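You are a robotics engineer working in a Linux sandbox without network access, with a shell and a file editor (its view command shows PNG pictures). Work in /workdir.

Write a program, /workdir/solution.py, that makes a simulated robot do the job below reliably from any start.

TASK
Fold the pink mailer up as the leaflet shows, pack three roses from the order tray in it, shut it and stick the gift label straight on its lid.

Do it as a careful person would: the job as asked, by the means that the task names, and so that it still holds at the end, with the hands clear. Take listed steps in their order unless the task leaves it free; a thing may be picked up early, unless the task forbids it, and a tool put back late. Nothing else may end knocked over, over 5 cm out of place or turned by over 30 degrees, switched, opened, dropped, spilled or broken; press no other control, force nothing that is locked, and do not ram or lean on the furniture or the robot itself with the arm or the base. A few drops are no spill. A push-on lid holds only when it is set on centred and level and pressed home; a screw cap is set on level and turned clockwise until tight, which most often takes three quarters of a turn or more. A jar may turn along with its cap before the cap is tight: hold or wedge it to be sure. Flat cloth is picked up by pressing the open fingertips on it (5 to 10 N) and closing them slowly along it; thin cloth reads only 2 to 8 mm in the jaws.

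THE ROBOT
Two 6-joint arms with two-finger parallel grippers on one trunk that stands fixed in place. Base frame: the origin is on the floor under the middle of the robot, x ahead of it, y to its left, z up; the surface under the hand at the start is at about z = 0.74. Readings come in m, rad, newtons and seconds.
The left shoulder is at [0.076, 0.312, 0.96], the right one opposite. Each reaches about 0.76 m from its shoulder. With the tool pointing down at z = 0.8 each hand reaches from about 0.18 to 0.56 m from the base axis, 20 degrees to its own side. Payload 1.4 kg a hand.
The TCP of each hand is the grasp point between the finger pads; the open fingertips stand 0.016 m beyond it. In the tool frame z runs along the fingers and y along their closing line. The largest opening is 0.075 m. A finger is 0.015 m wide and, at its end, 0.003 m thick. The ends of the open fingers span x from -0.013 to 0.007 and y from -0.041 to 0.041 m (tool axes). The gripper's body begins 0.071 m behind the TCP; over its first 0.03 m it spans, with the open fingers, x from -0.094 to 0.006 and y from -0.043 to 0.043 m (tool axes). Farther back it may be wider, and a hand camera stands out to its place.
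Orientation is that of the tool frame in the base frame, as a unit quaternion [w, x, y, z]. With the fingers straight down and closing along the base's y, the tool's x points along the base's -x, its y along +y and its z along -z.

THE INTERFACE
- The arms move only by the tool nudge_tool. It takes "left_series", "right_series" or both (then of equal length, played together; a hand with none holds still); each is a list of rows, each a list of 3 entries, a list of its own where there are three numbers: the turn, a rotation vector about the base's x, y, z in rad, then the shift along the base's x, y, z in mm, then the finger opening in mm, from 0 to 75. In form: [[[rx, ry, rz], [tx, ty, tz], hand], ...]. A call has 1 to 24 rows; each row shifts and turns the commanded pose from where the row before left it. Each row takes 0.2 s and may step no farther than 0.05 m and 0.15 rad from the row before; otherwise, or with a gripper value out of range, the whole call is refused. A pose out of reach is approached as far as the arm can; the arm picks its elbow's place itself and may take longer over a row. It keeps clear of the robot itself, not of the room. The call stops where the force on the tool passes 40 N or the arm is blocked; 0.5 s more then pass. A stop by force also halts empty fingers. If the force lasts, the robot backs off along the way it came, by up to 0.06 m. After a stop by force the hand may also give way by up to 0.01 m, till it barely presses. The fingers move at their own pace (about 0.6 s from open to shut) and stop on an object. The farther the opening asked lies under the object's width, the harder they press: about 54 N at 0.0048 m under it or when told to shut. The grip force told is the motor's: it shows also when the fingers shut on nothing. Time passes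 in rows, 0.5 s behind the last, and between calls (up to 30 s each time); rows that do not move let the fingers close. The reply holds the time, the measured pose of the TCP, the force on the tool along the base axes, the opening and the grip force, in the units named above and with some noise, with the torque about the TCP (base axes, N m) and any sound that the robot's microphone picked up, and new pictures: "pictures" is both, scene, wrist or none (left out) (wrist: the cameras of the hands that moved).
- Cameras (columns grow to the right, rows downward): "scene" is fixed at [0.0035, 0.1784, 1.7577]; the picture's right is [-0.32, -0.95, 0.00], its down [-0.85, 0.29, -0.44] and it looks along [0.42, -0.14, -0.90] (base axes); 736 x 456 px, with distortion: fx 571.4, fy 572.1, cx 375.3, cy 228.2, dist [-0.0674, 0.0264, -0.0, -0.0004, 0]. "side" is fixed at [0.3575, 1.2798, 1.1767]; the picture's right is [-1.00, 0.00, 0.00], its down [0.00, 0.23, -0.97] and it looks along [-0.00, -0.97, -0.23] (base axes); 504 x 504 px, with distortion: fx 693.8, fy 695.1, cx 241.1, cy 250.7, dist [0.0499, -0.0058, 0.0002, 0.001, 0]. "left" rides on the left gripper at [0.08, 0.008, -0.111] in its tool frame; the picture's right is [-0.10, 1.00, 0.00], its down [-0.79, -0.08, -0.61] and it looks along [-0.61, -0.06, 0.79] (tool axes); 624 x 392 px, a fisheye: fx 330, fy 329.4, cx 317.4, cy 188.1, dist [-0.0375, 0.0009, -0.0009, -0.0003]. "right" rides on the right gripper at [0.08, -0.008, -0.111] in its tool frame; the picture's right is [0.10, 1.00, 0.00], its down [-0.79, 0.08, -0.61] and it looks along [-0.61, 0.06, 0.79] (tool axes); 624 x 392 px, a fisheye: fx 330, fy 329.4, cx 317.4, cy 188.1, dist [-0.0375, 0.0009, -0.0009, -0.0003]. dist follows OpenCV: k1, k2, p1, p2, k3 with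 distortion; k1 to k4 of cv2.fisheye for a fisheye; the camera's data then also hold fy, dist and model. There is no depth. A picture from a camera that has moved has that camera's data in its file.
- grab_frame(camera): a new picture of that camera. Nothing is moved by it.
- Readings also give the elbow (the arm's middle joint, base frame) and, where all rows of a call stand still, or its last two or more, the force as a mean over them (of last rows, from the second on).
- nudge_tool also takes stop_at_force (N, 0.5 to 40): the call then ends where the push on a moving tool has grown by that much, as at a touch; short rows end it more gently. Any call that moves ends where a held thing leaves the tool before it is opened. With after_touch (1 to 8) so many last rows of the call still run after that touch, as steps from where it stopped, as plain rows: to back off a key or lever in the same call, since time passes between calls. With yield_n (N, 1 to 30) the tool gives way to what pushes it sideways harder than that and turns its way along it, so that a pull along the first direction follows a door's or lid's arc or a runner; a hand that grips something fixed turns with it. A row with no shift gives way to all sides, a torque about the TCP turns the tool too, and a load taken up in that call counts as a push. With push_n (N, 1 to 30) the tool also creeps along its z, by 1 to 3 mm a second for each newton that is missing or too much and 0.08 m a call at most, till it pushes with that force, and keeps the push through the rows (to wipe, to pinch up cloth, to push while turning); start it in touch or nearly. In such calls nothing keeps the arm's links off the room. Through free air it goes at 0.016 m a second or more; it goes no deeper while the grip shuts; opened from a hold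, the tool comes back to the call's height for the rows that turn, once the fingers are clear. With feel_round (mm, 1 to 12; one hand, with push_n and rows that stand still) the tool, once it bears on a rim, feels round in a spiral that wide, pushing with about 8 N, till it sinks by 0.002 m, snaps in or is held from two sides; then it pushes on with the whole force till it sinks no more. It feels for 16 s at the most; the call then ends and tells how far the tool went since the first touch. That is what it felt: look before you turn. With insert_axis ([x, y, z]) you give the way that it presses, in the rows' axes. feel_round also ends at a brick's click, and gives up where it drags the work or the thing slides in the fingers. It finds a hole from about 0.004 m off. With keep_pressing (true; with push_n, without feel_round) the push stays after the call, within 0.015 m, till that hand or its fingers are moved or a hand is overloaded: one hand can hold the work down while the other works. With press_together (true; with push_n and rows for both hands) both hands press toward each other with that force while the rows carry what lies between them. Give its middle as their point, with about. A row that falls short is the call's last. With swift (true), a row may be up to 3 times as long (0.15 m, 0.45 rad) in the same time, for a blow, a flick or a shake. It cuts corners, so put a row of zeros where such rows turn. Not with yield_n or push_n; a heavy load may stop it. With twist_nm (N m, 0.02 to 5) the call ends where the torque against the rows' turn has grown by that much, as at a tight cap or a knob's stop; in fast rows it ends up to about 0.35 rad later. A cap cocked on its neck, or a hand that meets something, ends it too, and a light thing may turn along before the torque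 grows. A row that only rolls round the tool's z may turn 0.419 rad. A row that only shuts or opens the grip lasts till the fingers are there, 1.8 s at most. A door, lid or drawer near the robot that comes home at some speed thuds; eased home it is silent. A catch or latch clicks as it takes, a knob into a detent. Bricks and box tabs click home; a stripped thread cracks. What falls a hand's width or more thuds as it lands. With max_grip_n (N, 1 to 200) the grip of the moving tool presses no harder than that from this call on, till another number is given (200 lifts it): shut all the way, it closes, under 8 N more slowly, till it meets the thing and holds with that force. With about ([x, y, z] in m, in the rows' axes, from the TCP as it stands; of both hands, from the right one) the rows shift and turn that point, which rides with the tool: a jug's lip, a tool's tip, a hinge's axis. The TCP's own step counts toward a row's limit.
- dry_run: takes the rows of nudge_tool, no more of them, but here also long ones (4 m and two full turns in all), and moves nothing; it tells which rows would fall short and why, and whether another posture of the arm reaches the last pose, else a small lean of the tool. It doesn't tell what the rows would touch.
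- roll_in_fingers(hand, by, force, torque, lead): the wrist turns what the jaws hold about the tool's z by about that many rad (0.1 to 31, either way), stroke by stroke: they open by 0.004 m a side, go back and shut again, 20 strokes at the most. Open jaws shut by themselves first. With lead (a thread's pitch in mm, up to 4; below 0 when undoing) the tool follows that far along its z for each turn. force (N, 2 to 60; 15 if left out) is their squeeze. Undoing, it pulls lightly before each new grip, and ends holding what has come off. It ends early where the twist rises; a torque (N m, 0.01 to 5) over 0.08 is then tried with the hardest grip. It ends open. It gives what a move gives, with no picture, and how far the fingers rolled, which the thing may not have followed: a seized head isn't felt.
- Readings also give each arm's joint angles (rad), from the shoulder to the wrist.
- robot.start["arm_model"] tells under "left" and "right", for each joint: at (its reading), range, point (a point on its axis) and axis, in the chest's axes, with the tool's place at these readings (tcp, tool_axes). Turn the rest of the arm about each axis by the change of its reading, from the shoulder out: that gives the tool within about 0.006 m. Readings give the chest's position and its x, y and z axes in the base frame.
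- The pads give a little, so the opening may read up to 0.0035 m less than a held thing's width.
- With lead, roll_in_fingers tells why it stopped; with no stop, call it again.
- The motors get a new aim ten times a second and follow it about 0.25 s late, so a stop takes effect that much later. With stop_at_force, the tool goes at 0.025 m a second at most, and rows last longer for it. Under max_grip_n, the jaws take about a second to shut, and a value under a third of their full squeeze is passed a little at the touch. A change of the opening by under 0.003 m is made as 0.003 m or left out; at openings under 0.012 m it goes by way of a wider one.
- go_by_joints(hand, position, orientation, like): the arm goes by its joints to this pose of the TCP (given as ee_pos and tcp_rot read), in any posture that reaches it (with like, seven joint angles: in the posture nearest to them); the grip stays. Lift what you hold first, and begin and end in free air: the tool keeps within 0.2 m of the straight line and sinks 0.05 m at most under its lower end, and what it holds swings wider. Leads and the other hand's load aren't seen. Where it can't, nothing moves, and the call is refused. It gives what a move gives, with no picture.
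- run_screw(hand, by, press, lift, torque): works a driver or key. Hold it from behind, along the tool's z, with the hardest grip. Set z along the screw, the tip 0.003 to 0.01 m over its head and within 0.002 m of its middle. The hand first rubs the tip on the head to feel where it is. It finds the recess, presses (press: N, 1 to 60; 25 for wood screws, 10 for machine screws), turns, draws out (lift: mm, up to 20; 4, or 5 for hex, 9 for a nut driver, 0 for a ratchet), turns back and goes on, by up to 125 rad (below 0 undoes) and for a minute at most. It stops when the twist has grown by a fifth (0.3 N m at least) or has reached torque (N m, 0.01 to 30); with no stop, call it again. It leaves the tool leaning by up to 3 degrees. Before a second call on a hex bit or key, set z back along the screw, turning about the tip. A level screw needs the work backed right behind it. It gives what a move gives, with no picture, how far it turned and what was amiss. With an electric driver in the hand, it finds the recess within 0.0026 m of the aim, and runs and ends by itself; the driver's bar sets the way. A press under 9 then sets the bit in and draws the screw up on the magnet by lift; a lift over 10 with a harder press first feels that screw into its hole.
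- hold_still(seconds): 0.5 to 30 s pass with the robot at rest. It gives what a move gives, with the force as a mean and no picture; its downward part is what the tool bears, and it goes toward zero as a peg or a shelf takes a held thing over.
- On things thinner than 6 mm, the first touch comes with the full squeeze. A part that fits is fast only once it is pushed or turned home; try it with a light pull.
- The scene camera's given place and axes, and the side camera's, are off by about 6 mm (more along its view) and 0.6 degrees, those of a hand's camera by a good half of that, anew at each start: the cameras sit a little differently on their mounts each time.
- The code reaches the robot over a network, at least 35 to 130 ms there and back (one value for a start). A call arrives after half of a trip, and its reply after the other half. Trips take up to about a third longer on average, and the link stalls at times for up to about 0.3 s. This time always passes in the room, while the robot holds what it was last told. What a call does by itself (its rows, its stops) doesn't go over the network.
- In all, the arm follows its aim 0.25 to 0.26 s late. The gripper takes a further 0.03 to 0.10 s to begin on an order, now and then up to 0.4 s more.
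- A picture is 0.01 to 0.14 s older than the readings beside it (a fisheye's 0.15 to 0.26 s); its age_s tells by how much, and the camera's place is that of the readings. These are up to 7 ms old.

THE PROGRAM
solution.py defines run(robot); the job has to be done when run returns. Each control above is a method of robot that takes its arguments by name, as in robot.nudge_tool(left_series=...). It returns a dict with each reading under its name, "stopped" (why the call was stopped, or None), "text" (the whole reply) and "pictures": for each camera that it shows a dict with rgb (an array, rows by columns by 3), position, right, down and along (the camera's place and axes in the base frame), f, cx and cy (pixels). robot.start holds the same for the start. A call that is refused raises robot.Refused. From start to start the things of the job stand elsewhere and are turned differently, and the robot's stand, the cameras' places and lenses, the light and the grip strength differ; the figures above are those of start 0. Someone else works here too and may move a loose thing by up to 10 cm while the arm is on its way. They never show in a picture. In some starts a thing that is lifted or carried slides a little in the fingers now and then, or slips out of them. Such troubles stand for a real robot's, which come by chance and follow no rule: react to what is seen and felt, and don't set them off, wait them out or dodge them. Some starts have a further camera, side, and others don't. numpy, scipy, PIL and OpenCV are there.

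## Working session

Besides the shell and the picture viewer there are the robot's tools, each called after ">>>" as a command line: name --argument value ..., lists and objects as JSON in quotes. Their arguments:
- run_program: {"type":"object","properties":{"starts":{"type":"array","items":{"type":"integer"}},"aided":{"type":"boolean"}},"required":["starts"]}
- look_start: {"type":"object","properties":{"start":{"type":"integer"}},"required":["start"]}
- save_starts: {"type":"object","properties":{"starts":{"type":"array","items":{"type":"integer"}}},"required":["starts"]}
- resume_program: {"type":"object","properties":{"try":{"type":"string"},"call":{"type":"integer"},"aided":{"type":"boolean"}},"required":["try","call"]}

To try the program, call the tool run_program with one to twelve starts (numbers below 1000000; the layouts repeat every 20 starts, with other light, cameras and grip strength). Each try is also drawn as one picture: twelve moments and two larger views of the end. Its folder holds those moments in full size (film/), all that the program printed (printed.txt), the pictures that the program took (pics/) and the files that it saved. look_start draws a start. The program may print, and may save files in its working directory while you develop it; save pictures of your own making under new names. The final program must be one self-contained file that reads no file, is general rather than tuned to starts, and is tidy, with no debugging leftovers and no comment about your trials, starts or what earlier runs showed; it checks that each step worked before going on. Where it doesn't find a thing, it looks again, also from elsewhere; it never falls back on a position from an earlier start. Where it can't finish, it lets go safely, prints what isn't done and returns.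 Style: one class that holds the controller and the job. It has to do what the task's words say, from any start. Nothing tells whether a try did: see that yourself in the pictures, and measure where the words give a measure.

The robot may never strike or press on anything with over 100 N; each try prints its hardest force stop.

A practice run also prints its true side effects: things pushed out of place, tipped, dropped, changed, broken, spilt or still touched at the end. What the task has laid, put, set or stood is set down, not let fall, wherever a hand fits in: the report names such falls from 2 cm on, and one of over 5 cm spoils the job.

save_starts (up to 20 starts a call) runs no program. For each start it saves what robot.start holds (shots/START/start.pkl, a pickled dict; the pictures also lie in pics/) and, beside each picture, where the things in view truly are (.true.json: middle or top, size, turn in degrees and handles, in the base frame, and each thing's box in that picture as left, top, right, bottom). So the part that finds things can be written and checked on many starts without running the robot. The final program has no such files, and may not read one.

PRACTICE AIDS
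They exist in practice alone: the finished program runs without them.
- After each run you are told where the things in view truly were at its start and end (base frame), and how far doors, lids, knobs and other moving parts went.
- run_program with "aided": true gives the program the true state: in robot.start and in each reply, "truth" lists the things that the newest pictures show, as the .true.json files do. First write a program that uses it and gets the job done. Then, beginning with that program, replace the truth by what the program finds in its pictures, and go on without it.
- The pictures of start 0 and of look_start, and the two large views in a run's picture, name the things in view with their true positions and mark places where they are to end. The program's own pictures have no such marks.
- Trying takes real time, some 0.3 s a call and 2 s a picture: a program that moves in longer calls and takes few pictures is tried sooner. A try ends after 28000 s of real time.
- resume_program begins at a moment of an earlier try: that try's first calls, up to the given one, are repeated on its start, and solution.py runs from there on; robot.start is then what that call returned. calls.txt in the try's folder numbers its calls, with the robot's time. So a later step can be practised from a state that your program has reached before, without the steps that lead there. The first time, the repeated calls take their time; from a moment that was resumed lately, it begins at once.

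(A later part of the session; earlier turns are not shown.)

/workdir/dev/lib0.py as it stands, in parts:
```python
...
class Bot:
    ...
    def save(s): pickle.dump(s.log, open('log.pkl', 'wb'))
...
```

View /workdir/tmp/e0.png

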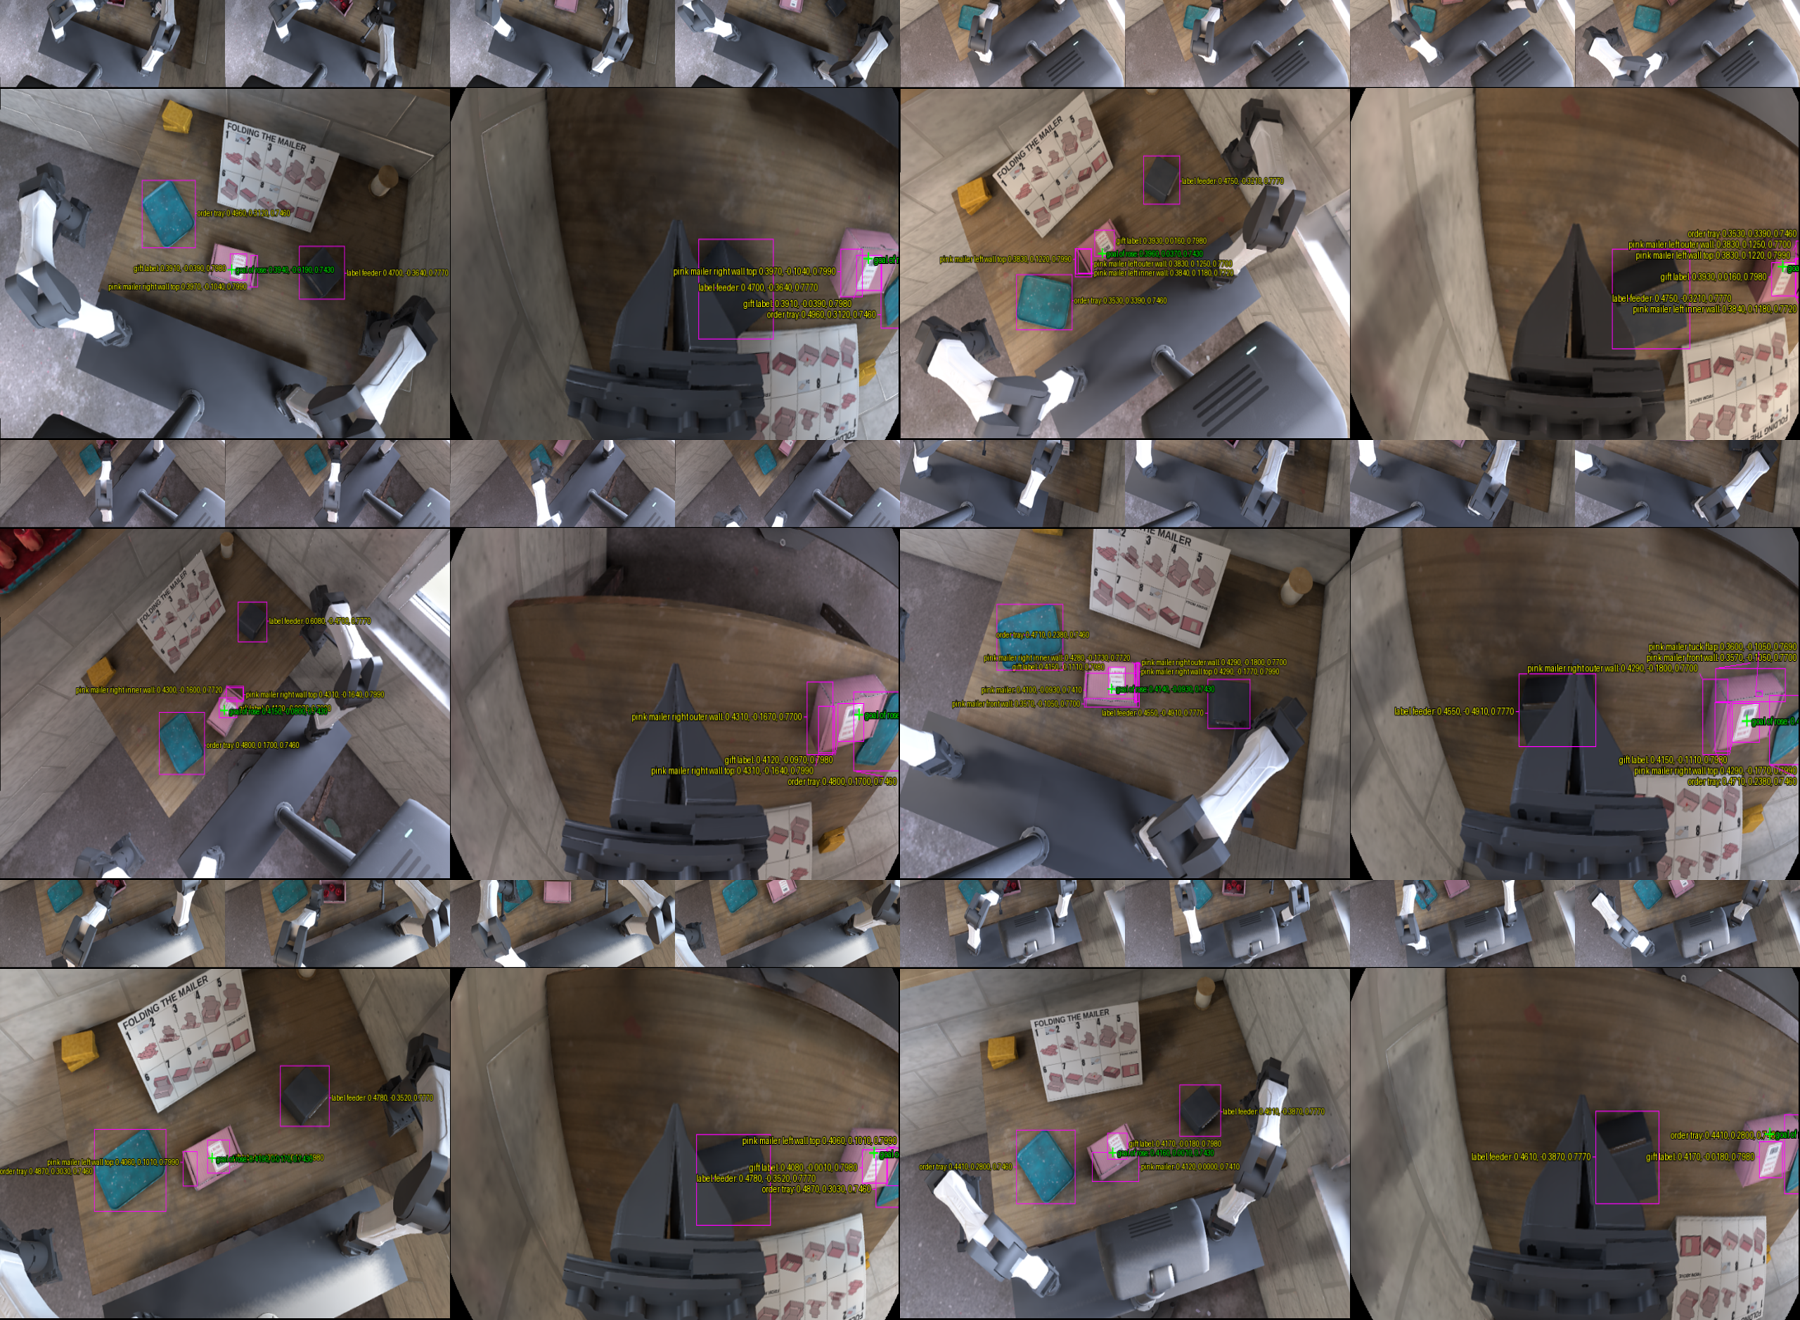

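View /workdir/tmp/e1.png

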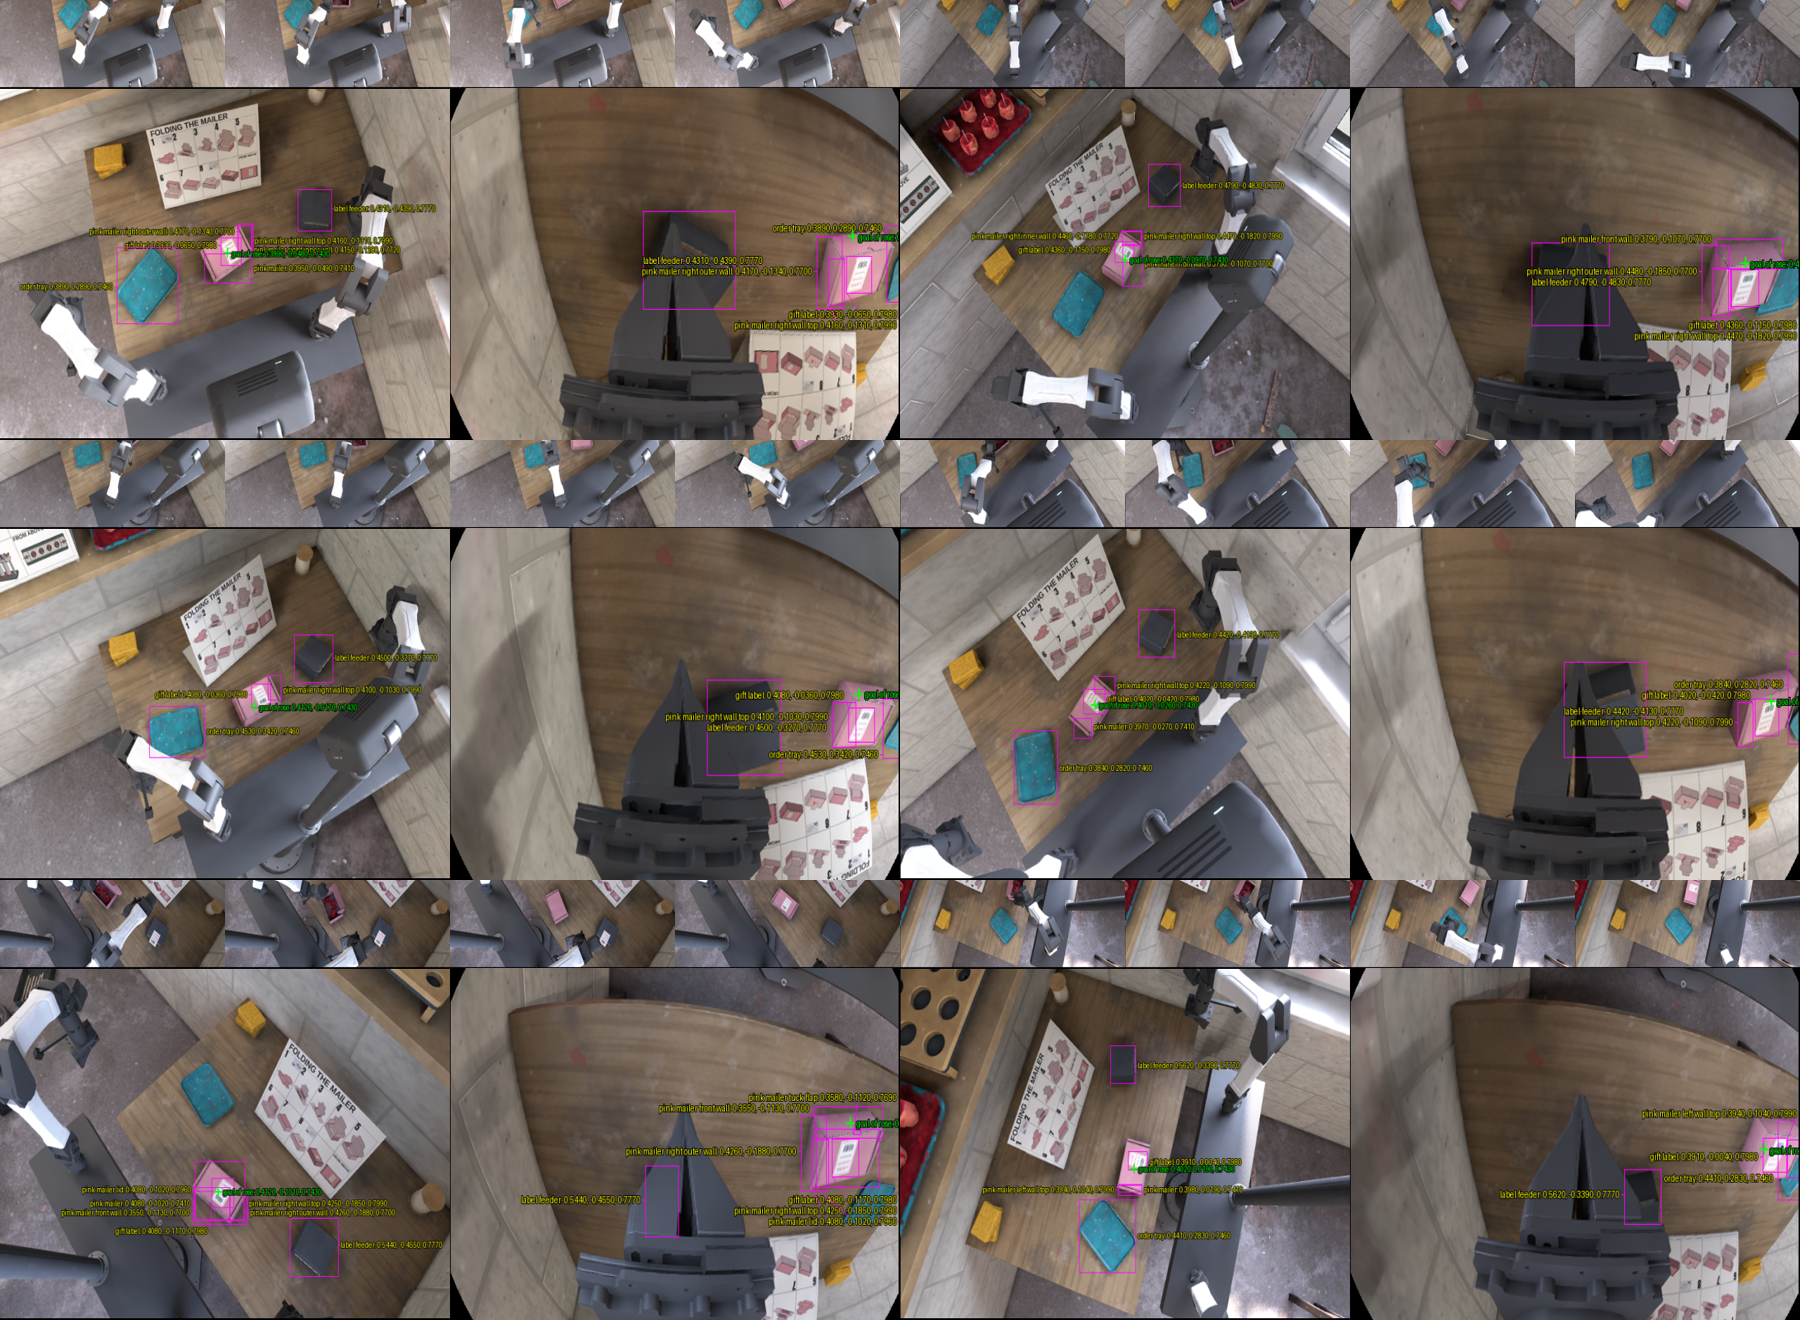

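```bash
cd /workdir; cat solution.py | sed -n 1,420p
```

```text
"""Folds the pink mailer, packs three roses in it, shuts it and sticks the gift label on its lid.

Poses of the robot are in metres in the base frame. Places on the mailer are in millimetres in its own frame:
u toward the lid, v to the left, z up from the table. Angles of creases and of the hands are in degrees.
A hand's side is +1 (left) or -1 (right); its moves are written for the left hand and mirrored for the right.
"""
import re
from collections import namedtuple
from itertools import islice, product

import cv2
import numpy as np
from scipy.optimize import least_squares
from scipy.spatial.distance import cdist
from scipy.spatial.transform import Rotation

LEFT, RIGHT = 1, -1
FRONT, BACK = -1, 1
NAME = {LEFT: 'left', RIGHT: 'right'}
TABLE = 0.74

# The arm: joint ranges, motor stiffness, give behind the encoders, and the tool and camera on the wrist.
DOWN = np.diag([-1., 1., -1.])
TOOL, CAMERA, SIGHT = np.array([[0.044, 0., 0.1663], [0.08, 0.008, -0.1107], [-0.3, 0., 0.95]])
JOINT_LOW = np.array([-2.5, -1.535, 0.45, -1.535, -1.535, -2.059])
JOINT_HIGH = np.array([2.5, 2.059, 3.054, 1.535, 1.535, 2.059])
STIFFNESS = np.array([80., 80., 80., 10., 10., 10.])
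GIVE = np.array([.0005, .0006, .0006, .004, .005, .004])
USUAL_JOINTS, USUAL_LOAD = np.array([0, .7, 1.3, 1.1, 0, 0]), np.array([0, 8, 4.7, .4, 0, 0])
# How far each joint trails its command (usual value, spread): always, by friction, both with the load, by posture.
LAG = np.c_[np.zeros(6), [.006, .02, .015, .013, .01, .01], np.zeros(6), .09 / STIFFNESS, np.zeros(6)]
LAG_SPREAD = np.c_[[.008] * 6, [.005] * 6, .15 / STIFFNESS, .05 / STIFFNESS, [.004, .01, .01, .02, .01, .004]]
# Errors of the readings (usual value, spread): joint offsets, camera mount, sag, backlash, gains, stand.
ERROR = np.r_[np.zeros(18), -3.8e-3, -1.8e-3, -.7e-3, -1.2e-3, -1e-3, -1.4e-3, np.zeros(5), -.005, np.zeros(5)]
ERROR_SPREAD = np.r_[.01, .02, .02, .04, .025, .025, [.003] * 3, [.005] * 3, 1e-5, .002, .002, .01, .02, 1e-5,
                     [.001] * 6, [.004] * 6, [.007] * 3, .02, .02]
# The hand as balls (x, y, height over the fingertips, radius; mm): one finger, with its pad at y = 0, and the rest.
FINGER = np.vstack([np.linspace((3, 1.5, 2, 2), (-7, 13, 66, 13), 8), np.linspace((-3, 1.5, 2, 2), (-38, 8, 42, 8), 7),
                    [(-55, 10, 55, 10), (-76, 13, 70, 13)]])
HAND = np.array([*product((-81, -56, -32, -7), (-30, 0, 30), (88,), (13,)), *product((-44,), (0,), (125, 155, 190), (32,)),
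                 (81, 0, 134, 22), (50, 0, 135, 12), (20, 0, 135, 12)])
# Room that a thing takes up: its middle, its axes and its half sizes.
Block = namedtuple('Block', 'middle axes half')
TRUNK = Block(np.array([-0.1, 0., 0.4]), np.eye(3), np.array([0.265, 0.45, 0.455]))

# The mailer's panels: the panel it hangs on, the way it points when flat, and its crease's distance that way.
CREASES = {('wall', FRONT): ('base', (-1, 0), 54.), ('wall', BACK): ('base', (1, 0), 54.),
           'lid': (('wall', BACK), (1, 0), 111.3), 'tuck': ('lid', (1, 0), 215.5)}
for _side in (LEFT, RIGHT):
    CREASES.update({('ear', FRONT, _side): (('wall', FRONT), (0, _side), 85.),
                    ('ear', BACK, _side): (('wall', BACK), (0, _side), 85.),
                    ('outer', _side): ('base', (0, _side), 88.3),
                    ('top', _side): (('outer', _side), (0, _side), 145.3),
                    ('inner', _side): (('top', _side), (0, _side), 152.1),
                    ('wing', _side): ('lid', (0, _side), 76.4)})
# Their outlines on the flat blank: the left halves of the middle panels, and the panels on the left.
HALVES = {'base': [(-54, 88.3), (54, 88.3)], ('wall', BACK): [(54, 85), (111.3, 85)],
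          ('wall', FRONT): [(-101, 4), (-110.7, 11), (-110.7, 85), (-54, 85)], 'lid': [(111.3, 76.4), (215.5, 76.4)],
          'tuck': [(215.5, 73), (247, 72), (256, 69), (263, 62), (266.5, 52)]}
OUTLINE = {panel: np.array(half + [(u, -v) for u, v in half[::-1]]) for panel, half in HALVES.items()}
for _side in (LEFT, RIGHT):
    _ear = [(56.5, 85), (60, 134.5), (92, 134.5), (107, 110), (109, 85)]
    for _panel, _corners in {('ear', BACK): _ear, ('ear', FRONT): [(-u, v) for u, v in _ear[::-1]],
                             ('outer',): [(-55, 88.3), (-55, 145.3), (55, 145.3), (55, 88.3)],
                             ('top',): [(-51, 145.3), (-51, 152.1), (51, 152.1), (51, 145.3)],
                             ('inner',): [(-51, 152.1), (-48.5, 207), (48.5, 207), (51, 152.1)],
                             ('wing',): [(113, 76.4), (121, 96), (136, 111), (158, 125), (192, 125), (207, 76.4)]}.items():
        OUTLINE[(*_panel, _side)] = np.array(_corners[::_side]) * [1., _side]
# Points round every panel, each with one just within it and one just ahead; their panels; whether the card is cut there.
_points, PANEL_MAP = [], np.full((600, 600), 255, np.uint8)
for _number, _corners in enumerate(OUTLINE.values()):
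    cv2.fillPoly(PANEL_MAP, [np.int32(_corners + 300)], _number)
    for _ends in np.stack([_corners, np.roll(_corners, -1, 0)], 1):
        _length = np.linalg.norm(_ends[1] - _ends[0])
        _u, _v = (_ends[1] - _ends[0]) / _length
        _cut = not any(np.allclose(_ends @ way, distance) for _, way, distance in CREASES.values())
        for _point in np.linspace(*_ends, 2 * round(_length / 5) + 1)[1::2] + (0 if _cut else (-_v, _u)):
            _points.append((np.r_[_point, 0] + [(0, 0, 0), (2 * _v, -2 * _u, 0), (_u, _v, 0)], _number, _cut))
EDGE, EDGE_PANEL, EDGE_CUT = (np.stack(column, np.ndim(column[0]) // 2) for column in zip(*_points))
# How far (mm, degrees) the mailer may have changed unasked between two looks, and a camera (m, rad) may be off.
DRIFT, CAMERA_PLAY = {'u': 10, 'v': 10, 'turn': 5, 'tilt': 0.01, 'lift': 0.01}, np.repeat([0.001, 0.004], 3)

# The left half of the flat blank's rim, and the sides of the slots in it, each with the card on its right.
RIM = [[(-110.7, 11), (-110.7, 85), (-109, 85), (-107, 110), (-92, 134.5), (-60, 134.5), (-55, 134.5), (-55, 145.3),
        (-51, 145.3), (-51, 152), (-48.5, 207), (48.5, 207), (51, 152), (51, 145.3), (55, 145.3), (55, 134.5),
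        (60, 134.5), (92, 134.5), (107, 110), (109, 85), (114, 82), (121, 96), (136, 111), (158, 125), (192, 125),
        (207, 78), (215.5, 77.5), (215.5, 73), (247, 72), (256, 69), (263, 62), (266.5, 52), (266.5, 0)],
       [(17, 79.2), (39, 79.2)], [(39, 83.8), (17, 83.8)], [(-39, 79.2), (-17, 79.2)], [(-17, 83.8), (-39, 83.8)]]
LABEL_HEIGHT, LABEL_PLACE = 0.075, (2, -18, 58)
# Where a hand holds the blank down: the point, the hand's turn and the force.
ON_BASE, ON_FLAP = ((25, 15, 3), (0, -20, 30), 20), ((-20, 132, 3), (0, 0, 35), 25)
ON_RIDGE, ON_LEAF = ((0, 85.5, 61), (75, -15, 30), 20), ((0, 80, 61), (75, -15, 30), 20)
SHUT = {'lid': 90, 'tuck': 89}
# Where the roses are to stand (u, v), with the spin and the lean of the hand that sets them there.
SLOTS = [(24, 0, 0, 46), (-6, -43, -100, 23), (-4, 43, -92, 27)]
SPARE_SLOTS = [(24, -30, -5, 48), (24, 30, 5, 48), (-14, 0, 0, 25)]
# The stages (u, z) in which the label's near end is peeled off the feeder, laid on the lid, and left there.
PEEL = [(-24, 9), (-22, 17), (-18, 28), (-13, 45), (-13, 80)]
LAY = [(-20, 62), (-19, 42), (-19, 35), (-23, 22), (-26, 11)]
LEAVE = [*[(-26, 13)] * 4, (-38, 16), (-70, 18)]
# Where (u, v from its middle) the label is pressed on; at the second place it is held while the other hand leaves.
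DABS = [(26, 0), (13, 0), (0, 0), (-14, 0), (-28, 0), (-28, 15), (-28, -15), (28, -15), (28, 15)]

# A picture with its camera's data, where that camera is, the pixels that the robot hides, and how unsure that place is.
View = namedtuple('View', 'picture position axes hidden play', defaults=[None, 1])
# Points on the panels' edges in a picture, the way out of the panel, the length in sight at each; the silhouette.
Edges = namedtuple('Edges', 'pixels outward length shape')
# A point of a hand's path: where the fingertip is, the tool's axes, the opening, the force that it exerts,
# which fingertip is meant (+1 or -1 along the tool's y, 0 for their middle), and the mm per row on the way there.
Way = namedtuple('Way', 'point axes gap force finger speed')


class Packer:
    """The controller and the job."""

    class Failed(Exception):
        """A step could not be done."""

    def __init__(self, robot):
        self.robot = robot
        self.reply = robot.start
        self.error = {side: ERROR.copy() for side in NAME}
        self.random = np.random.default_rng(0)
        self.lag, self.rests = {side: LAG.copy() for side in NAME}, {side: [] for side in NAME}
        self.command, self.aim, self.heading, self.way, self.opening = {}, {}, {}, {}, {}
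        self.offset, self.load = {side: np.zeros(3) for side in NAME}, dict.fromkeys(NAME, 0)
        for side in NAME:
            self.opening[side] = self.gap(side)
            self.resync(side)
        self.origin, self.yaw = np.array([0., 0., TABLE]), 0.
        self.fold, self.drift = dict.fromkeys([*CREASES, 'tilt', 'lift'], 0.), dict(DRIFT)
        self.things = {'trunk': TRUNK}
        self.scene_camera = self.label = self.front_limit = None
        self.roses, self.packed, self.taken_from, self.clicks = [], [], {}, 0

    # ------------------------------------------------------------------ kinematics

    @staticmethod
    def rot(axis, angle):
        """Rotations by these angles (rad) about the axis of that index."""
        turn, a, b = np.zeros((*np.shape(angle), 3, 3)), (axis + 1) % 3, (axis + 2) % 3
        turn[..., axis, axis] = 1
        turn[..., a, a] = turn[..., b, b] = np.cos(angle)
        turn[..., a, b], turn[..., b, a] = -np.sin(angle), np.sin(angle)
        return turn

    @staticmethod
    def unit(degrees):
        return np.cos(np.radians(degrees)), np.sin(np.radians(degrees))

    @staticmethod
    def matrix(vector):
        return cv2.Rodrigues(np.array(vector, float))[0]

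    @staticmethod
    def vector(matrix):
        return Rotation.from_matrix(matrix).as_rotvec()

    @staticmethod
    def shoulder(side):
        return np.array([0.06, 0.3 * side, 0.96])

    def chain(self, side, q):
        """The TCP, the tool's axes, and each joint's axis and a point on it, for one or many postures."""
        turn, lift, bend, pitch, yaw, roll = np.moveaxis(q, -1, 0)
        turn = self.rot(2, turn)
        pitch = turn @ self.rot(1, lift + bend + pitch - np.pi)
        upper = self.shoulder(side) + turn @ [0.02, 0, 0]
        elbow = upper + turn @ self.rot(1, lift) @ [0, 0, 0.264]
        fore = elbow + turn @ self.rot(1, lift + bend - np.pi / 2) @ [0.245, 0, 0.06]
        wrist = fore - 0.074 * pitch[..., 2]
        axes = pitch @ self.rot(0, yaw) @ self.rot(2, roll) @ DOWN
        return (wrist + axes @ TOOL, axes, np.stack([turn[..., 2], *[turn[..., 1]] * 3, pitch[..., 0], -axes[..., 2]], -2),
                np.stack([0 * upper + self.shoulder(side), upper, elbow, fore, wrist, wrist], -2))

    def solve(self, side, tcp, axes):
        """Joint angles for poses of the TCP (any leading dimensions); a stretched elbow where out of reach."""
        wrist = tcp - axes @ TOOL - self.shoulder(side)
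        turn = np.arctan2(wrist[..., 1], wrist[..., 0])
        c, s = np.cos(turn)[..., None], np.sin(turn)[..., None]
        m = axes @ DOWN
        ahead, across = c * m[..., 0, :] + s * m[..., 1, :], c * m[..., 1, :] - s * m[..., 0, :]
        pitch = np.arctan2(ahead[..., 2], m[..., 2, 2])
        x = np.hypot(wrist[..., 0], wrist[..., 1]) - 0.02 + 0.074 * np.sin(pitch)
        z = wrist[..., 2] + 0.074 * np.cos(pitch)
        upper, fore = 0.264, np.hypot(0.245, 0.06)
        bend = np.arccos(np.clip((x * x + z * z - upper ** 2 - fore ** 2) / (2 * upper * fore), -1, 0.974))
        lift = np.arctan2(x, z) - np.arctan2(fore * np.sin(bend), upper + fore * np.cos(bend))
        elbow = bend + np.arctan2(0.06, 0.245)
        return np.stack([turn, lift, elbow, pitch + np.pi - lift - elbow, -np.arcsin(np.clip(across[..., 2], -1, 1)),
                         np.arctan2(across[..., 0], across[..., 1])], -1)

    def jacobian(self, side, q):
        tcp, _, axis, point = self.chain(side, q)
        return np.hstack([np.cross(axis, tcp - point), axis]).T

    def weight(self, side, q):
        """Torque of the arm's weight about each joint."""
        _, axes, axis, p = self.chain(side, q)
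        middle = np.array([p[0], (p[1] + p[2]) / 2, (p[2] + p[3]) / 2, 0.2 * p[3] + 0.8 * p[4], p[4],
                           p[4] + axes @ [0.01, 0, 0.08]])
        mass = np.array([0, 1.47, 0.98, 0.47, 0.4, 0.6])[:, None]
        lever = np.cumsum((mass * middle)[::-1], 0)[::-1] - np.cumsum(mass[::-1], 0)[::-1] * p
        return 9.81 * (axis[:, 1] * lever[:, 0] - axis[:, 0] * lever[:, 1])

    def lag_terms(self, side, q, heading):
        load = self.weight(side, q)
        return np.c_[np.ones(6), heading * np.ones(6), load - USUAL_LOAD, heading * (np.abs(load) - USUAL_LOAD),
                     q - USUAL_JOINTS]

    def trail(self, side, q, heading):
        """How far the joints stay behind their commands when they last went this way (+1 or -1)."""
        return (self.lag_terms(side, q, heading) * self.lag[side]).sum(1)

    def learn_lag(self, side):
        """Fits the joints' lag anew to where the arm has lately come to rest in free air."""
        q = self.joints(side)
        self.rests[side].append((self.lag_terms(side, q, self.heading[side]), self.solve(side, *self.command[side]) - q))
        terms, lags = map(np.array, zip(*self.rests[side]))
        trust = 0.98 ** np.arange(len(lags))[::-1, None] * np.abs(terms[..., 1]) / 0.004
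        for j in range(6):
            rows = np.vstack([terms[:, j] * trust[:, j, None], np.diag(1 / LAG_SPREAD[j])])
            self.lag[side][j] = np.linalg.lstsq(rows, np.r_[lags[:, j] * trust[:, j], LAG[j] / LAG_SPREAD[j]], None)[0]

    def true_tool(self, side, q, heading, error):
        """Where the tool truly is at these readings."""
        q = (q + error[:6] + error[12:18] * self.weight(side, q) + error[18:24] * heading
             + error[24:30] * (q - USUAL_JOINTS))
        tcp, axes = self.chain(side, q)[:2]
        tilt = self.rot(0, error[33]) @ self.rot(1, error[34])
        return tilt @ (tcp - self.shoulder(side)) + self.shoulder(side) + error[30:33], tilt @ axes

    def true_camera(self, side, q, heading, error):
        tcp, axes = self.true_tool(side, q, heading, error)
        mount = self.rot(2, np.pi / 2 + 0.0982 * side) @ self.rot(0, -0.6593)
        return tcp + axes @ (error[6:9] + CAMERA * [1, side, 1]), axes @ self.matrix(error[9:12]) @ mount

    def joints_for(self, side, tcp, axes, heading):
        """The readings at which the tool truly has this pose."""
        ask, ask_axes = tcp, axes
        for _ in range(3):
            got, got_axes = self.true_tool(side, self.solve(side, ask, ask_axes), heading, self.error[side])
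            ask, ask_axes = ask + tcp - got, axes @ got_axes.T @ ask_axes
        return self.solve(side, ask, ask_axes)

    # ------------------------------------------------------------------ readings

    def joints(self, side):
        r = self.reply[NAME[side] + '_joint angles']
        return np.array([-side * r[0], r[1], r[3], r[4], side * (r[5] - np.pi / 2), side * r[6]])

    def gap(self, side):
        return self.reply[NAME[side] + '_finger_gap'] * 1000

    def reading(self, side):
        """The joints' angles and their commands."""
        return self.joints(side), self.solve(side, *self.command[side])

    def strain(self, side, q, command):
        """The joint angles less what the load bends them by, and where each joint stands in its play."""
        ahead, behind = self.trail(side, q, 1), self.trail(side, q, -1)
        lag, friction = command - q - (ahead + behind) / 2, np.maximum(0.6 * (ahead - behind), 0.003)
        heading = np.clip(lag / friction, -1, 1)
        return q - (lag - heading * friction) * STIFFNESS * GIVE, heading

    def tool(self, side):
        return self.true_tool(side, *self.strain(side, *self.reading(side)), self.error[side])

    def tip(self, side):
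        """Where the working fingertip is, in the mailer's frame."""
        tcp, axes = self.tool(side)
        return self.to_mailer(tcp + axes @ [0, self.way[side].finger * self.gap(side) / 2000, 0.016])

    def to_base(self, point):
        return self.origin + np.asarray(point, float) @ self.rot(2, self.yaw).T / 1000

    def to_mailer(self, point):
        return (point - self.origin) @ self.rot(2, self.yaw) * 1000

    # ------------------------------------------------------------------ motion

    def at(self, side, point, turn=(0, 0, 0), gap=0, force=(0, 0, 0), finger=0, speed=30):
        """A Way in the mailer's frame; turn is the hand's spin and its lean toward +u and toward its own side."""
        frame, mirror = self.rot(2, self.yaw), np.array([1., side, 1.])
        spin, back, out = np.radians(turn)
        axes = frame @ self.matrix([-side * out, back, 0]) @ self.rot(2, side * spin) @ DOWN
        return Way(self.to_base(mirror * point), axes, gap, frame @ (mirror * force), side * finger, speed)

    def posture(self, side, q, gap=0):
        tcp, axes = self.chain(side, q)[:2]
        return Way(tcp + 0.016 * axes[:, 2], axes, gap, np.zeros(3), 0, 35)

    @staticmethod
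    def tcp(way):
        return way.point - way.axes @ [0, way.finger * way.gap / 2000, 0.016]

    def turned(self, way, axis, angle, pivot):
        """This Way, turned about an axis of the mailer's frame through the pivot."""
        frame = self.rot(2, self.yaw)
        turn, pivot = frame @ self.rot(axis, np.radians(angle)) @ frame.T, self.to_base(pivot)
        return way._replace(point=pivot + turn @ (way.point - pivot), axes=turn @ way.axes, force=turn @ way.force)

    @staticmethod
    def eased(way, rise=0., speed=6):
        """This Way without its force, and higher by so many mm."""
        return way._replace(point=way.point + [0, 0, rise / 1000], force=np.zeros(3), speed=speed)

    def shifted(self, way, shift):
        return way._replace(point=way.point + self.to_base(shift) - self.origin)

    @staticmethod
    def drawn(way, distance, speed=20):
        """This Way, drawn back along the fingers."""
        return way._replace(point=way.point - way.axes[:, 2] * distance / 1000, speed=speed)

    def resync(self, side):
        """Takes the measured pose as the commanded one, as the robot does at the start and after a stop."""
        q = self.joints(side)
        self.command[side] = (np.array(self.reply[NAME[side] + '_ee_pos']), self.chain(side, q)[1])
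        self.aim[side], self.heading[side] = q, np.zeros(6)
        self.restart_path(side)

    def restart_path(self, side):
        tcp, axes = self.true_tool(side, self.aim[side], self.heading[side], self.error[side])
        self.way[side] = Way(tcp + 0.016 * axes[:, 2], axes, self.opening[side], np.zeros(3), 0, 30)

    def between(self, a, b, share):
        point, gap, force, finger = (x + (y - x) * share for x, y in
                                     ((a.point, b.point), (a.gap, b.gap), (a.force, b.force), (a.finger, b.finger)))
        return Way(point, self.matrix(self.vector(b.axes @ a.axes.T) * share) @ a.axes, gap, force, finger, b.speed)

    def row_count(self, a, b):
        turn = np.linalg.norm(self.vector(b.axes @ a.axes.T))
        return int(np.ceil(max(np.linalg.norm(b.point - a.point) * 1000 / b.speed, turn / min(0.13, 0.015 * b.speed),
                               np.linalg.norm(b.force - a.force) / 3, 0.1)))

    def sample(self, paths):
        """Cuts the hands' paths into rows that are played together, easing into the last point."""
        steps, last = [], dict(self.way)
        legs = max(map(len, paths.values()))
        for k in range(legs):
            goal = {side: path[min(k, len(path) - 1)] for side, path in paths.items()}
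            count = max(self.row_count(last[side], goal[side]) for side in paths)
            shares = np.arange(1., count + 1)
            if k == legs - 1 and count > 1 and max(way.speed for way in goal.values()) > 8:
                shares = np.r_[shares[:-1], count - 0.45, count - 0.15, count]
            steps += [{side: self.between(last[side], goal[side], share / count) for side in paths}
                      for share in shares]
            last = goal
        return steps

    def bend(self, side, q, way):
        """How far the joints give under the force of this Way."""
        torque = self.jacobian(side, q).T @ np.r_[way.force, np.cross(way.point - self.tcp(way), way.force)]
        return torque * (1 / STIFFNESS + GIVE)

    def within_reach(self, side, way):
        """This Way, with the hand leaned and spun as far as the joints' ranges and the trunk make it necessary."""
        for _ in range(60):
            q = self.joints_for(side, self.tcp(way), way.axes, 0)
            over = q - np.clip(q, JOINT_LOW + 0.03, JOINT_HIGH - 0.03)
            if over.any():
                lean = -0.02 * np.sign(1 if over[2] < 0 else over[3]) * np.array([-np.sin(q[0]), np.cos(q[0]), 0])
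            elif self.off_blocks(self.balls(side, q + self.bend(side, q, way), way.gap), [TRUNK]) < 9:
                lean = (0, 0.02, 0)
            else:
                break
            way = way._replace(axes=self.matrix(lean) @ way.axes @ self.rot(2, 0.02 * np.sign(over[5])))
        return way

    def drive(self, side, way, state, final):
        """The command that puts the soft arm on this Way: led by the joints' friction and by the force asked."""
        aim, heading, _, opening, _ = state
        way = self.within_reach(side, way)
        if abs(way.gap - opening) >= 3 and (way.gap >= 12 or way.gap == 0 or final):
            opening = way.gap
        q = self.joints_for(side, self.tcp(way) + self.offset[side], way.axes, heading)
        new_heading = np.clip(heading + (q - aim) / 0.002, -1, 1)
        q = q - self.error[side][18:24] * (new_heading - heading)
        lead = self.trail(side, q, new_heading) + self.bend(side, q, way)
        command = self.chain(side, np.clip(q + lead, JOINT_LOW + 0.01, JOINT_HIGH - 0.01))[:2]
        return q, new_heading, command, opening, way

    def rows_for(self, steps):
        """Yields the rows of nudge_tool for these steps, each with the steps done and the hands' state after it."""
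        state = {side: (self.aim[side], self.heading[side], self.command[side], self.opening[side], self.way[side])
                 for side in steps[0]}
        for number, step in enumerate(steps):
            new = {side: self.drive(side, way, state[side], way.gap == steps[-1][side].gap)
                   for side, way in step.items()}
            shift = {side: new[side][2][0] - state[side][2][0] for side in step}
            turn = {side: self.vector(new[side][2][1] @ state[side][2][1].T) for side in step}
            parts = int(np.ceil(max(max(np.linalg.norm(shift[side]) / 0.049, np.linalg.norm(turn[side]) / 0.148, 0.1)
                                    for side in step)))
            for share in np.arange(1, parts + 1) / parts:
                row, after = {}, {}
                for side in step:
                    tcp, axes = state[side][2]
                    command = (tcp + shift[side] * share, self.matrix(turn[side] * share) @ axes)
                    row[side] = [(turn[side] / parts).tolist(), (shift[side] * 1000 / parts).tolist(),
                                 float(np.clip(new[side][3], 0, 75))]
                    after[side] = (*new[side][:2], command, *new[side][3:])
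                yield row, number + share, after
            state = new

    def fall_short(self, side, row, distance, angle):
        """Takes back the part of a row that the robot has left undone to keep clear of itself."""
        turn, shift = np.array(row[0]), np.array(row[1]) / 1000
        share = np.hypot(distance, 0.05 * angle) / max(np.linalg.norm([shift, 0.05 * turn]), 1e-4)
        tcp, axes = self.command[side]
        self.command[side] = tcp - share * shift, self.matrix(-share * turn) @ axes

    def move(self, paths, hold=0, **options):
        """Plays the paths ({side: Ways}) together; card that slides out of the fingers, or a jolt, does not end them."""
        steps = self.sample(paths)
        steps, bumps = steps + steps[-1:] * hold, 0
        while steps:
            rows, done, states = zip(*islice(self.rows_for(steps), 24))
            resting = {side: self.way[side] for side in NAME if side not in paths}
            self.reply = self.robot.nudge_tool(
```

```bash
cd /workdir; for d in runs/099_start*; do echo -n "$d: "; ls $d/pics | grep png | awk -F'[_.]' '$1>=400{printf "%s%s ", $1, substr($2,1,1)}' | cut -c1-420; echo; done; sed -n 436,445p runs/099_start102/calls.txt | cut -c1-200
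```

```text
runs/099_start100: 405r 407l 408s 412l 414r 415s 417s 420l 424l 435l 438l 440r 441s 443s 446l 449l 459l 464l 466r 467s 469s 472l 475l 484l 489l 491r 492s 501l 503r 504s 511l 513r 514s 523l 525r 526s 534l 536r 537s 545r 547l 548s 555r 557l 558s 569r 571l 572s 579r 581l 582s 591r 593l 594s 602r 604l 605s 612r 614l 615s 619l 621r 622s 628r 630l 631s 637r 639l 640s 652r 654l 655s 668l 670r 671s 674l 676r 677s 680r 690l 693l 696r 705l 732l 

runs/099_start101: 405r 407l 408s 411r 413l 414s 421r 423l 424s 428l 430r 431s 433s 436l 439l 449l 453l 455r 456s 458s 461l 464l 475l 480l 482r 483s 485s 488l 491l 501l 505l 508r 509s 518l 520r 521s 528l 530r 531s 541l 543r 544s 552l 554r 555s 564r 566l 567s 574r 576l 577s 588r 590l 591s 598r 600l 601s 611r 613l 614s 622r 624l 625s 632r 634l 635s 639l 641r 642s 648r 650l 651s 657r 659l 660s 672r 674l 675s 689l 691r 692s 695l 697r 698s 

runs/099_start102: 409r 411l 412s 415r 417l 418s 425r 427l 428s 432l 434r 435s 437s 440l 444l 455l 458l 460r 461s 463s 466l 469l 479l 484l 486r 487s 489s 492l 495l 504l 508l 511r 512s 520r 522l 523s 530l 532r 533s 540l 542r 543s 553l 555r 556s 564l 566r 567s 575r 577l 578s 585r 587l 588s 598r 600l 601s 608r 610l 611s 620r 622l 623s 631r 633l 634s 641r 643l 644s 648l 650r 651s 657r 659l 660s 666r 668l 669s 683r 685l 686s 700l 702r 703s 

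runs/099_start103: 400l 402r 403s 405s 408l 412l 415l 418l 420r 421s 423s 426l 430l 486l 490l 492r 493s 496s 499l 503l 520l 523l 525r 526s 529s 532l 535l 546l 550l 552r 553s 556s 559l 562l 572l 576l 578r 579s 587l 589r 590s 597l 599r 600s 609l 611r 612s 620l 622r 623s 632r 634l 635s 642r 644l 645s 661r 663l 664s 671r 673l 674s 684r 686l 687s 695r 697l 698s 705r 707l 708s 712l 714r 715s 721r 723l 724s 730r 732l 733s 746r 748l 749s 757r 

runs/099_start104: 400l 401s 405l 407r 408s 410s 413l 416l 427l 430l 432r 433s 435s 438l 441l 451l 456l 458r 459s 461s 464l 467l 478l 483l 485r 486s 494l 496r 497s 504l 506r 507s 516l 518r 519s 527l 529r 530s 537l 539r 540s 548r 550l 551s 558r 560l 561s 572r 574l 575s 582r 584l 585s 594r 596l 597s 605r 607l 608s 615r 617l 618s 622l 624r 625s 631r 633l 634s 641r 643l 644s 656r 658l 659s 672l 674r 675s 678l 680r 681s 684r 694l 698l 725l 

runs/099_start105: 405l 408l 410r 411s 413s 416l 419l 430l 434l 436r 437s 439s 442l 445l 455l 460l 462r 463s 471l 473r 474s 481l 483r 484s 493l 495r 496s 504l 506r 507s 515r 517l 518s 525r 527l 528s 538r 540l 541s 548r 550l 551s 560r 562l 563s 571r 573l 574s 581r 583l 584s 588l 590r 591s 597r 599l 600s 606r 608l 609s 621r 623l 624s 637l 639r 640s 653l 655r 656s 659l 661r 662s 665r 673l 701l 

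runs/099_start106: 402l 405l 416l 419l 421r 422s 424s 427l 430l 440l 445l 447r 448s 450s 453l 456l 460l 464l 466r 467s 469s 472l 475l 484l 489l 491r 492s 500l 502r 503s 510l 512r 513s 523l 525r 526s 534l 536r 537s 546r 548l 549s 556r 558l 559s 570r 572l 573s 580r 582l 583s 592r 594l 595s 603r 605l 606s 613r 615l 616s 620l 622r 623s 630r 632l 633s 639r 641l 642s 654r 656l 657s 670l 672r 673s 686l 688r 689s 692l 694r 695s 698r 707l 711l 

runs/099_start107: 403l 405r 406s 408s 411l 414l 425l 428l 430r 431s 433s 436l 439l 450l 455l 457r 458s 460s 463l 466l 475l 480l 482r 483s 491l 493r 494s 501l 503r 504s 514l 516r 517s 525l 527r 528s 536r 538l 539s 546r 548l 549s 559r 561l 562s 569r 571l 572s 581r 583l 584s 592r 594l 595s 602r 604l 605s 609l 611r 612s 618r 620l 621s 627r 629l 630s 644r 646l 647s 654r 656l 657s 670r 672l 673s 686l 688r 689s 702l 704r 705s 708l 710r 711s 

runs/099_start108: 403r 405l 406s 410l 412r 413s 415s 418l 422l 433l 436l 438r 439s 441s 444l 447l 457l 462l 464r 465s 467s 470l 473l 482l 487l 489r 490s 498l 500r 501s 508l 510r 511s 520l 522r 523s 531l 533r 534s 542r 544l 545s 552r 554l 555s 566r 568l 569s 576r 578l 579s 588r 590l 591s 600r 602l 603s 610r 612l 613s 617l 619r 620s 626r 628l 629s 635r 637l 638s 650r 652l 653s 666l 668r 669s 672l 674r 675s 678r 687l 714l 

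runs/099_start109: 409l 412l 414r 415s 417s 420l 423l 432l 437l 439r 440s 442s 445l 448l 457l 462l 464r 465s 473l 475r 476s 483l 485r 486s 495l 497r 498s 506l 508r 509s 517r 519l 520s 527r 529l 530s 540r 542l 543s 550r 552l 553s 562r 564l 565s 573r 575l 576s 583r 585l 586s 590l 592r 593s 599r 601l 602s 608r 610l 611s 623r 625l 626s 639l 641r 642s 655l 657r 658s 661l 663r 664s 667r 676l 703l 

runs/099_start110: 408l 411l 413r 414s 416s 419l 422l 433l 437l 439r 440s 442s 445l 448l 458l 463l 465r 466s 474r 476l 477s 484l 486r 487s 494l 496r 497s 506l 508r 509s 517l 519r 520s 528r 530l 531s 538r 540l 541s 551r 553l 554s 561r 563l 564s 573r 575l 576s 584r 586l 587s 594r 596l 597s 601l 603r 604s 610r 612l 613s 620r 622l 623s 635r 637l 638s 652l 654r 655s 658l 660r 661s 664r 675l 702l 

runs/099_start116: 410r 412l 413s 416r 418l 419s 426r 428l 429s 433l 435r 436s 438s 441l 444l 454l 458l 460r 461s 463s 466l 469l 479l 484l 486r 487s 489s 492l 495l 505l 509l 512r 513s 521l 523r 524s 531l 533r 534s 543l 545r 546s 554l 556r 557s 565r 567l 568s 575r 577l 578s 588r 590l 591s 598r 600l 601s 611r 613l 614s 622r 624l 625s 632r 634l 635s 639l 641r 642s 648r 650l 651s 657r 659l 660s 674r 676l 677s 690l 692r 693s 696l 698r 699s 

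436 866.6 s hold_still
437 866.8 s grab_frame
438 872.4 s nudge_tool
439 874.5 s nudge_tool
440 875.6 s hold_still
441 875.8 s grab_frame
442 876.9 s hold_still
443 877.0 s grab_frame
444 877.2 s grab_frame
445 882.7 s nudge_tool
```

```bash
cd /workdir; cat > tmp/m2.py <<'E'
from PIL import Image, ImageDraw
L={100:'491_right',101:'508_right',102:'511_right',103:'578_right',104:'485_right',105:'462_right',106:'491_right',107:'482_right',108:'489_right',109:'464_right',110:'465_right',116:'512_right'}
M={100:489,101:505,102:508,103:576,104:483,105:460,106:489,107:480,108:487,109:462,110:463,116:509}
out=Image.new('RGB',(1872,1568))
for i,(s,n) in enumerate(M.items()):
    a=Image.open(f'runs/099_start{s}/pics/{n}_left.png').convert('RGB').resize((624,392))
    ImageDraw.Draw(a).text((5,5),str(s),fill=(255,255,0))
    out.paste(a,((i%3)*624,(i//3)*392))
out.save('tmp/a.png')
E
python3 tmp/m2.py
```

```text
(no output)
```

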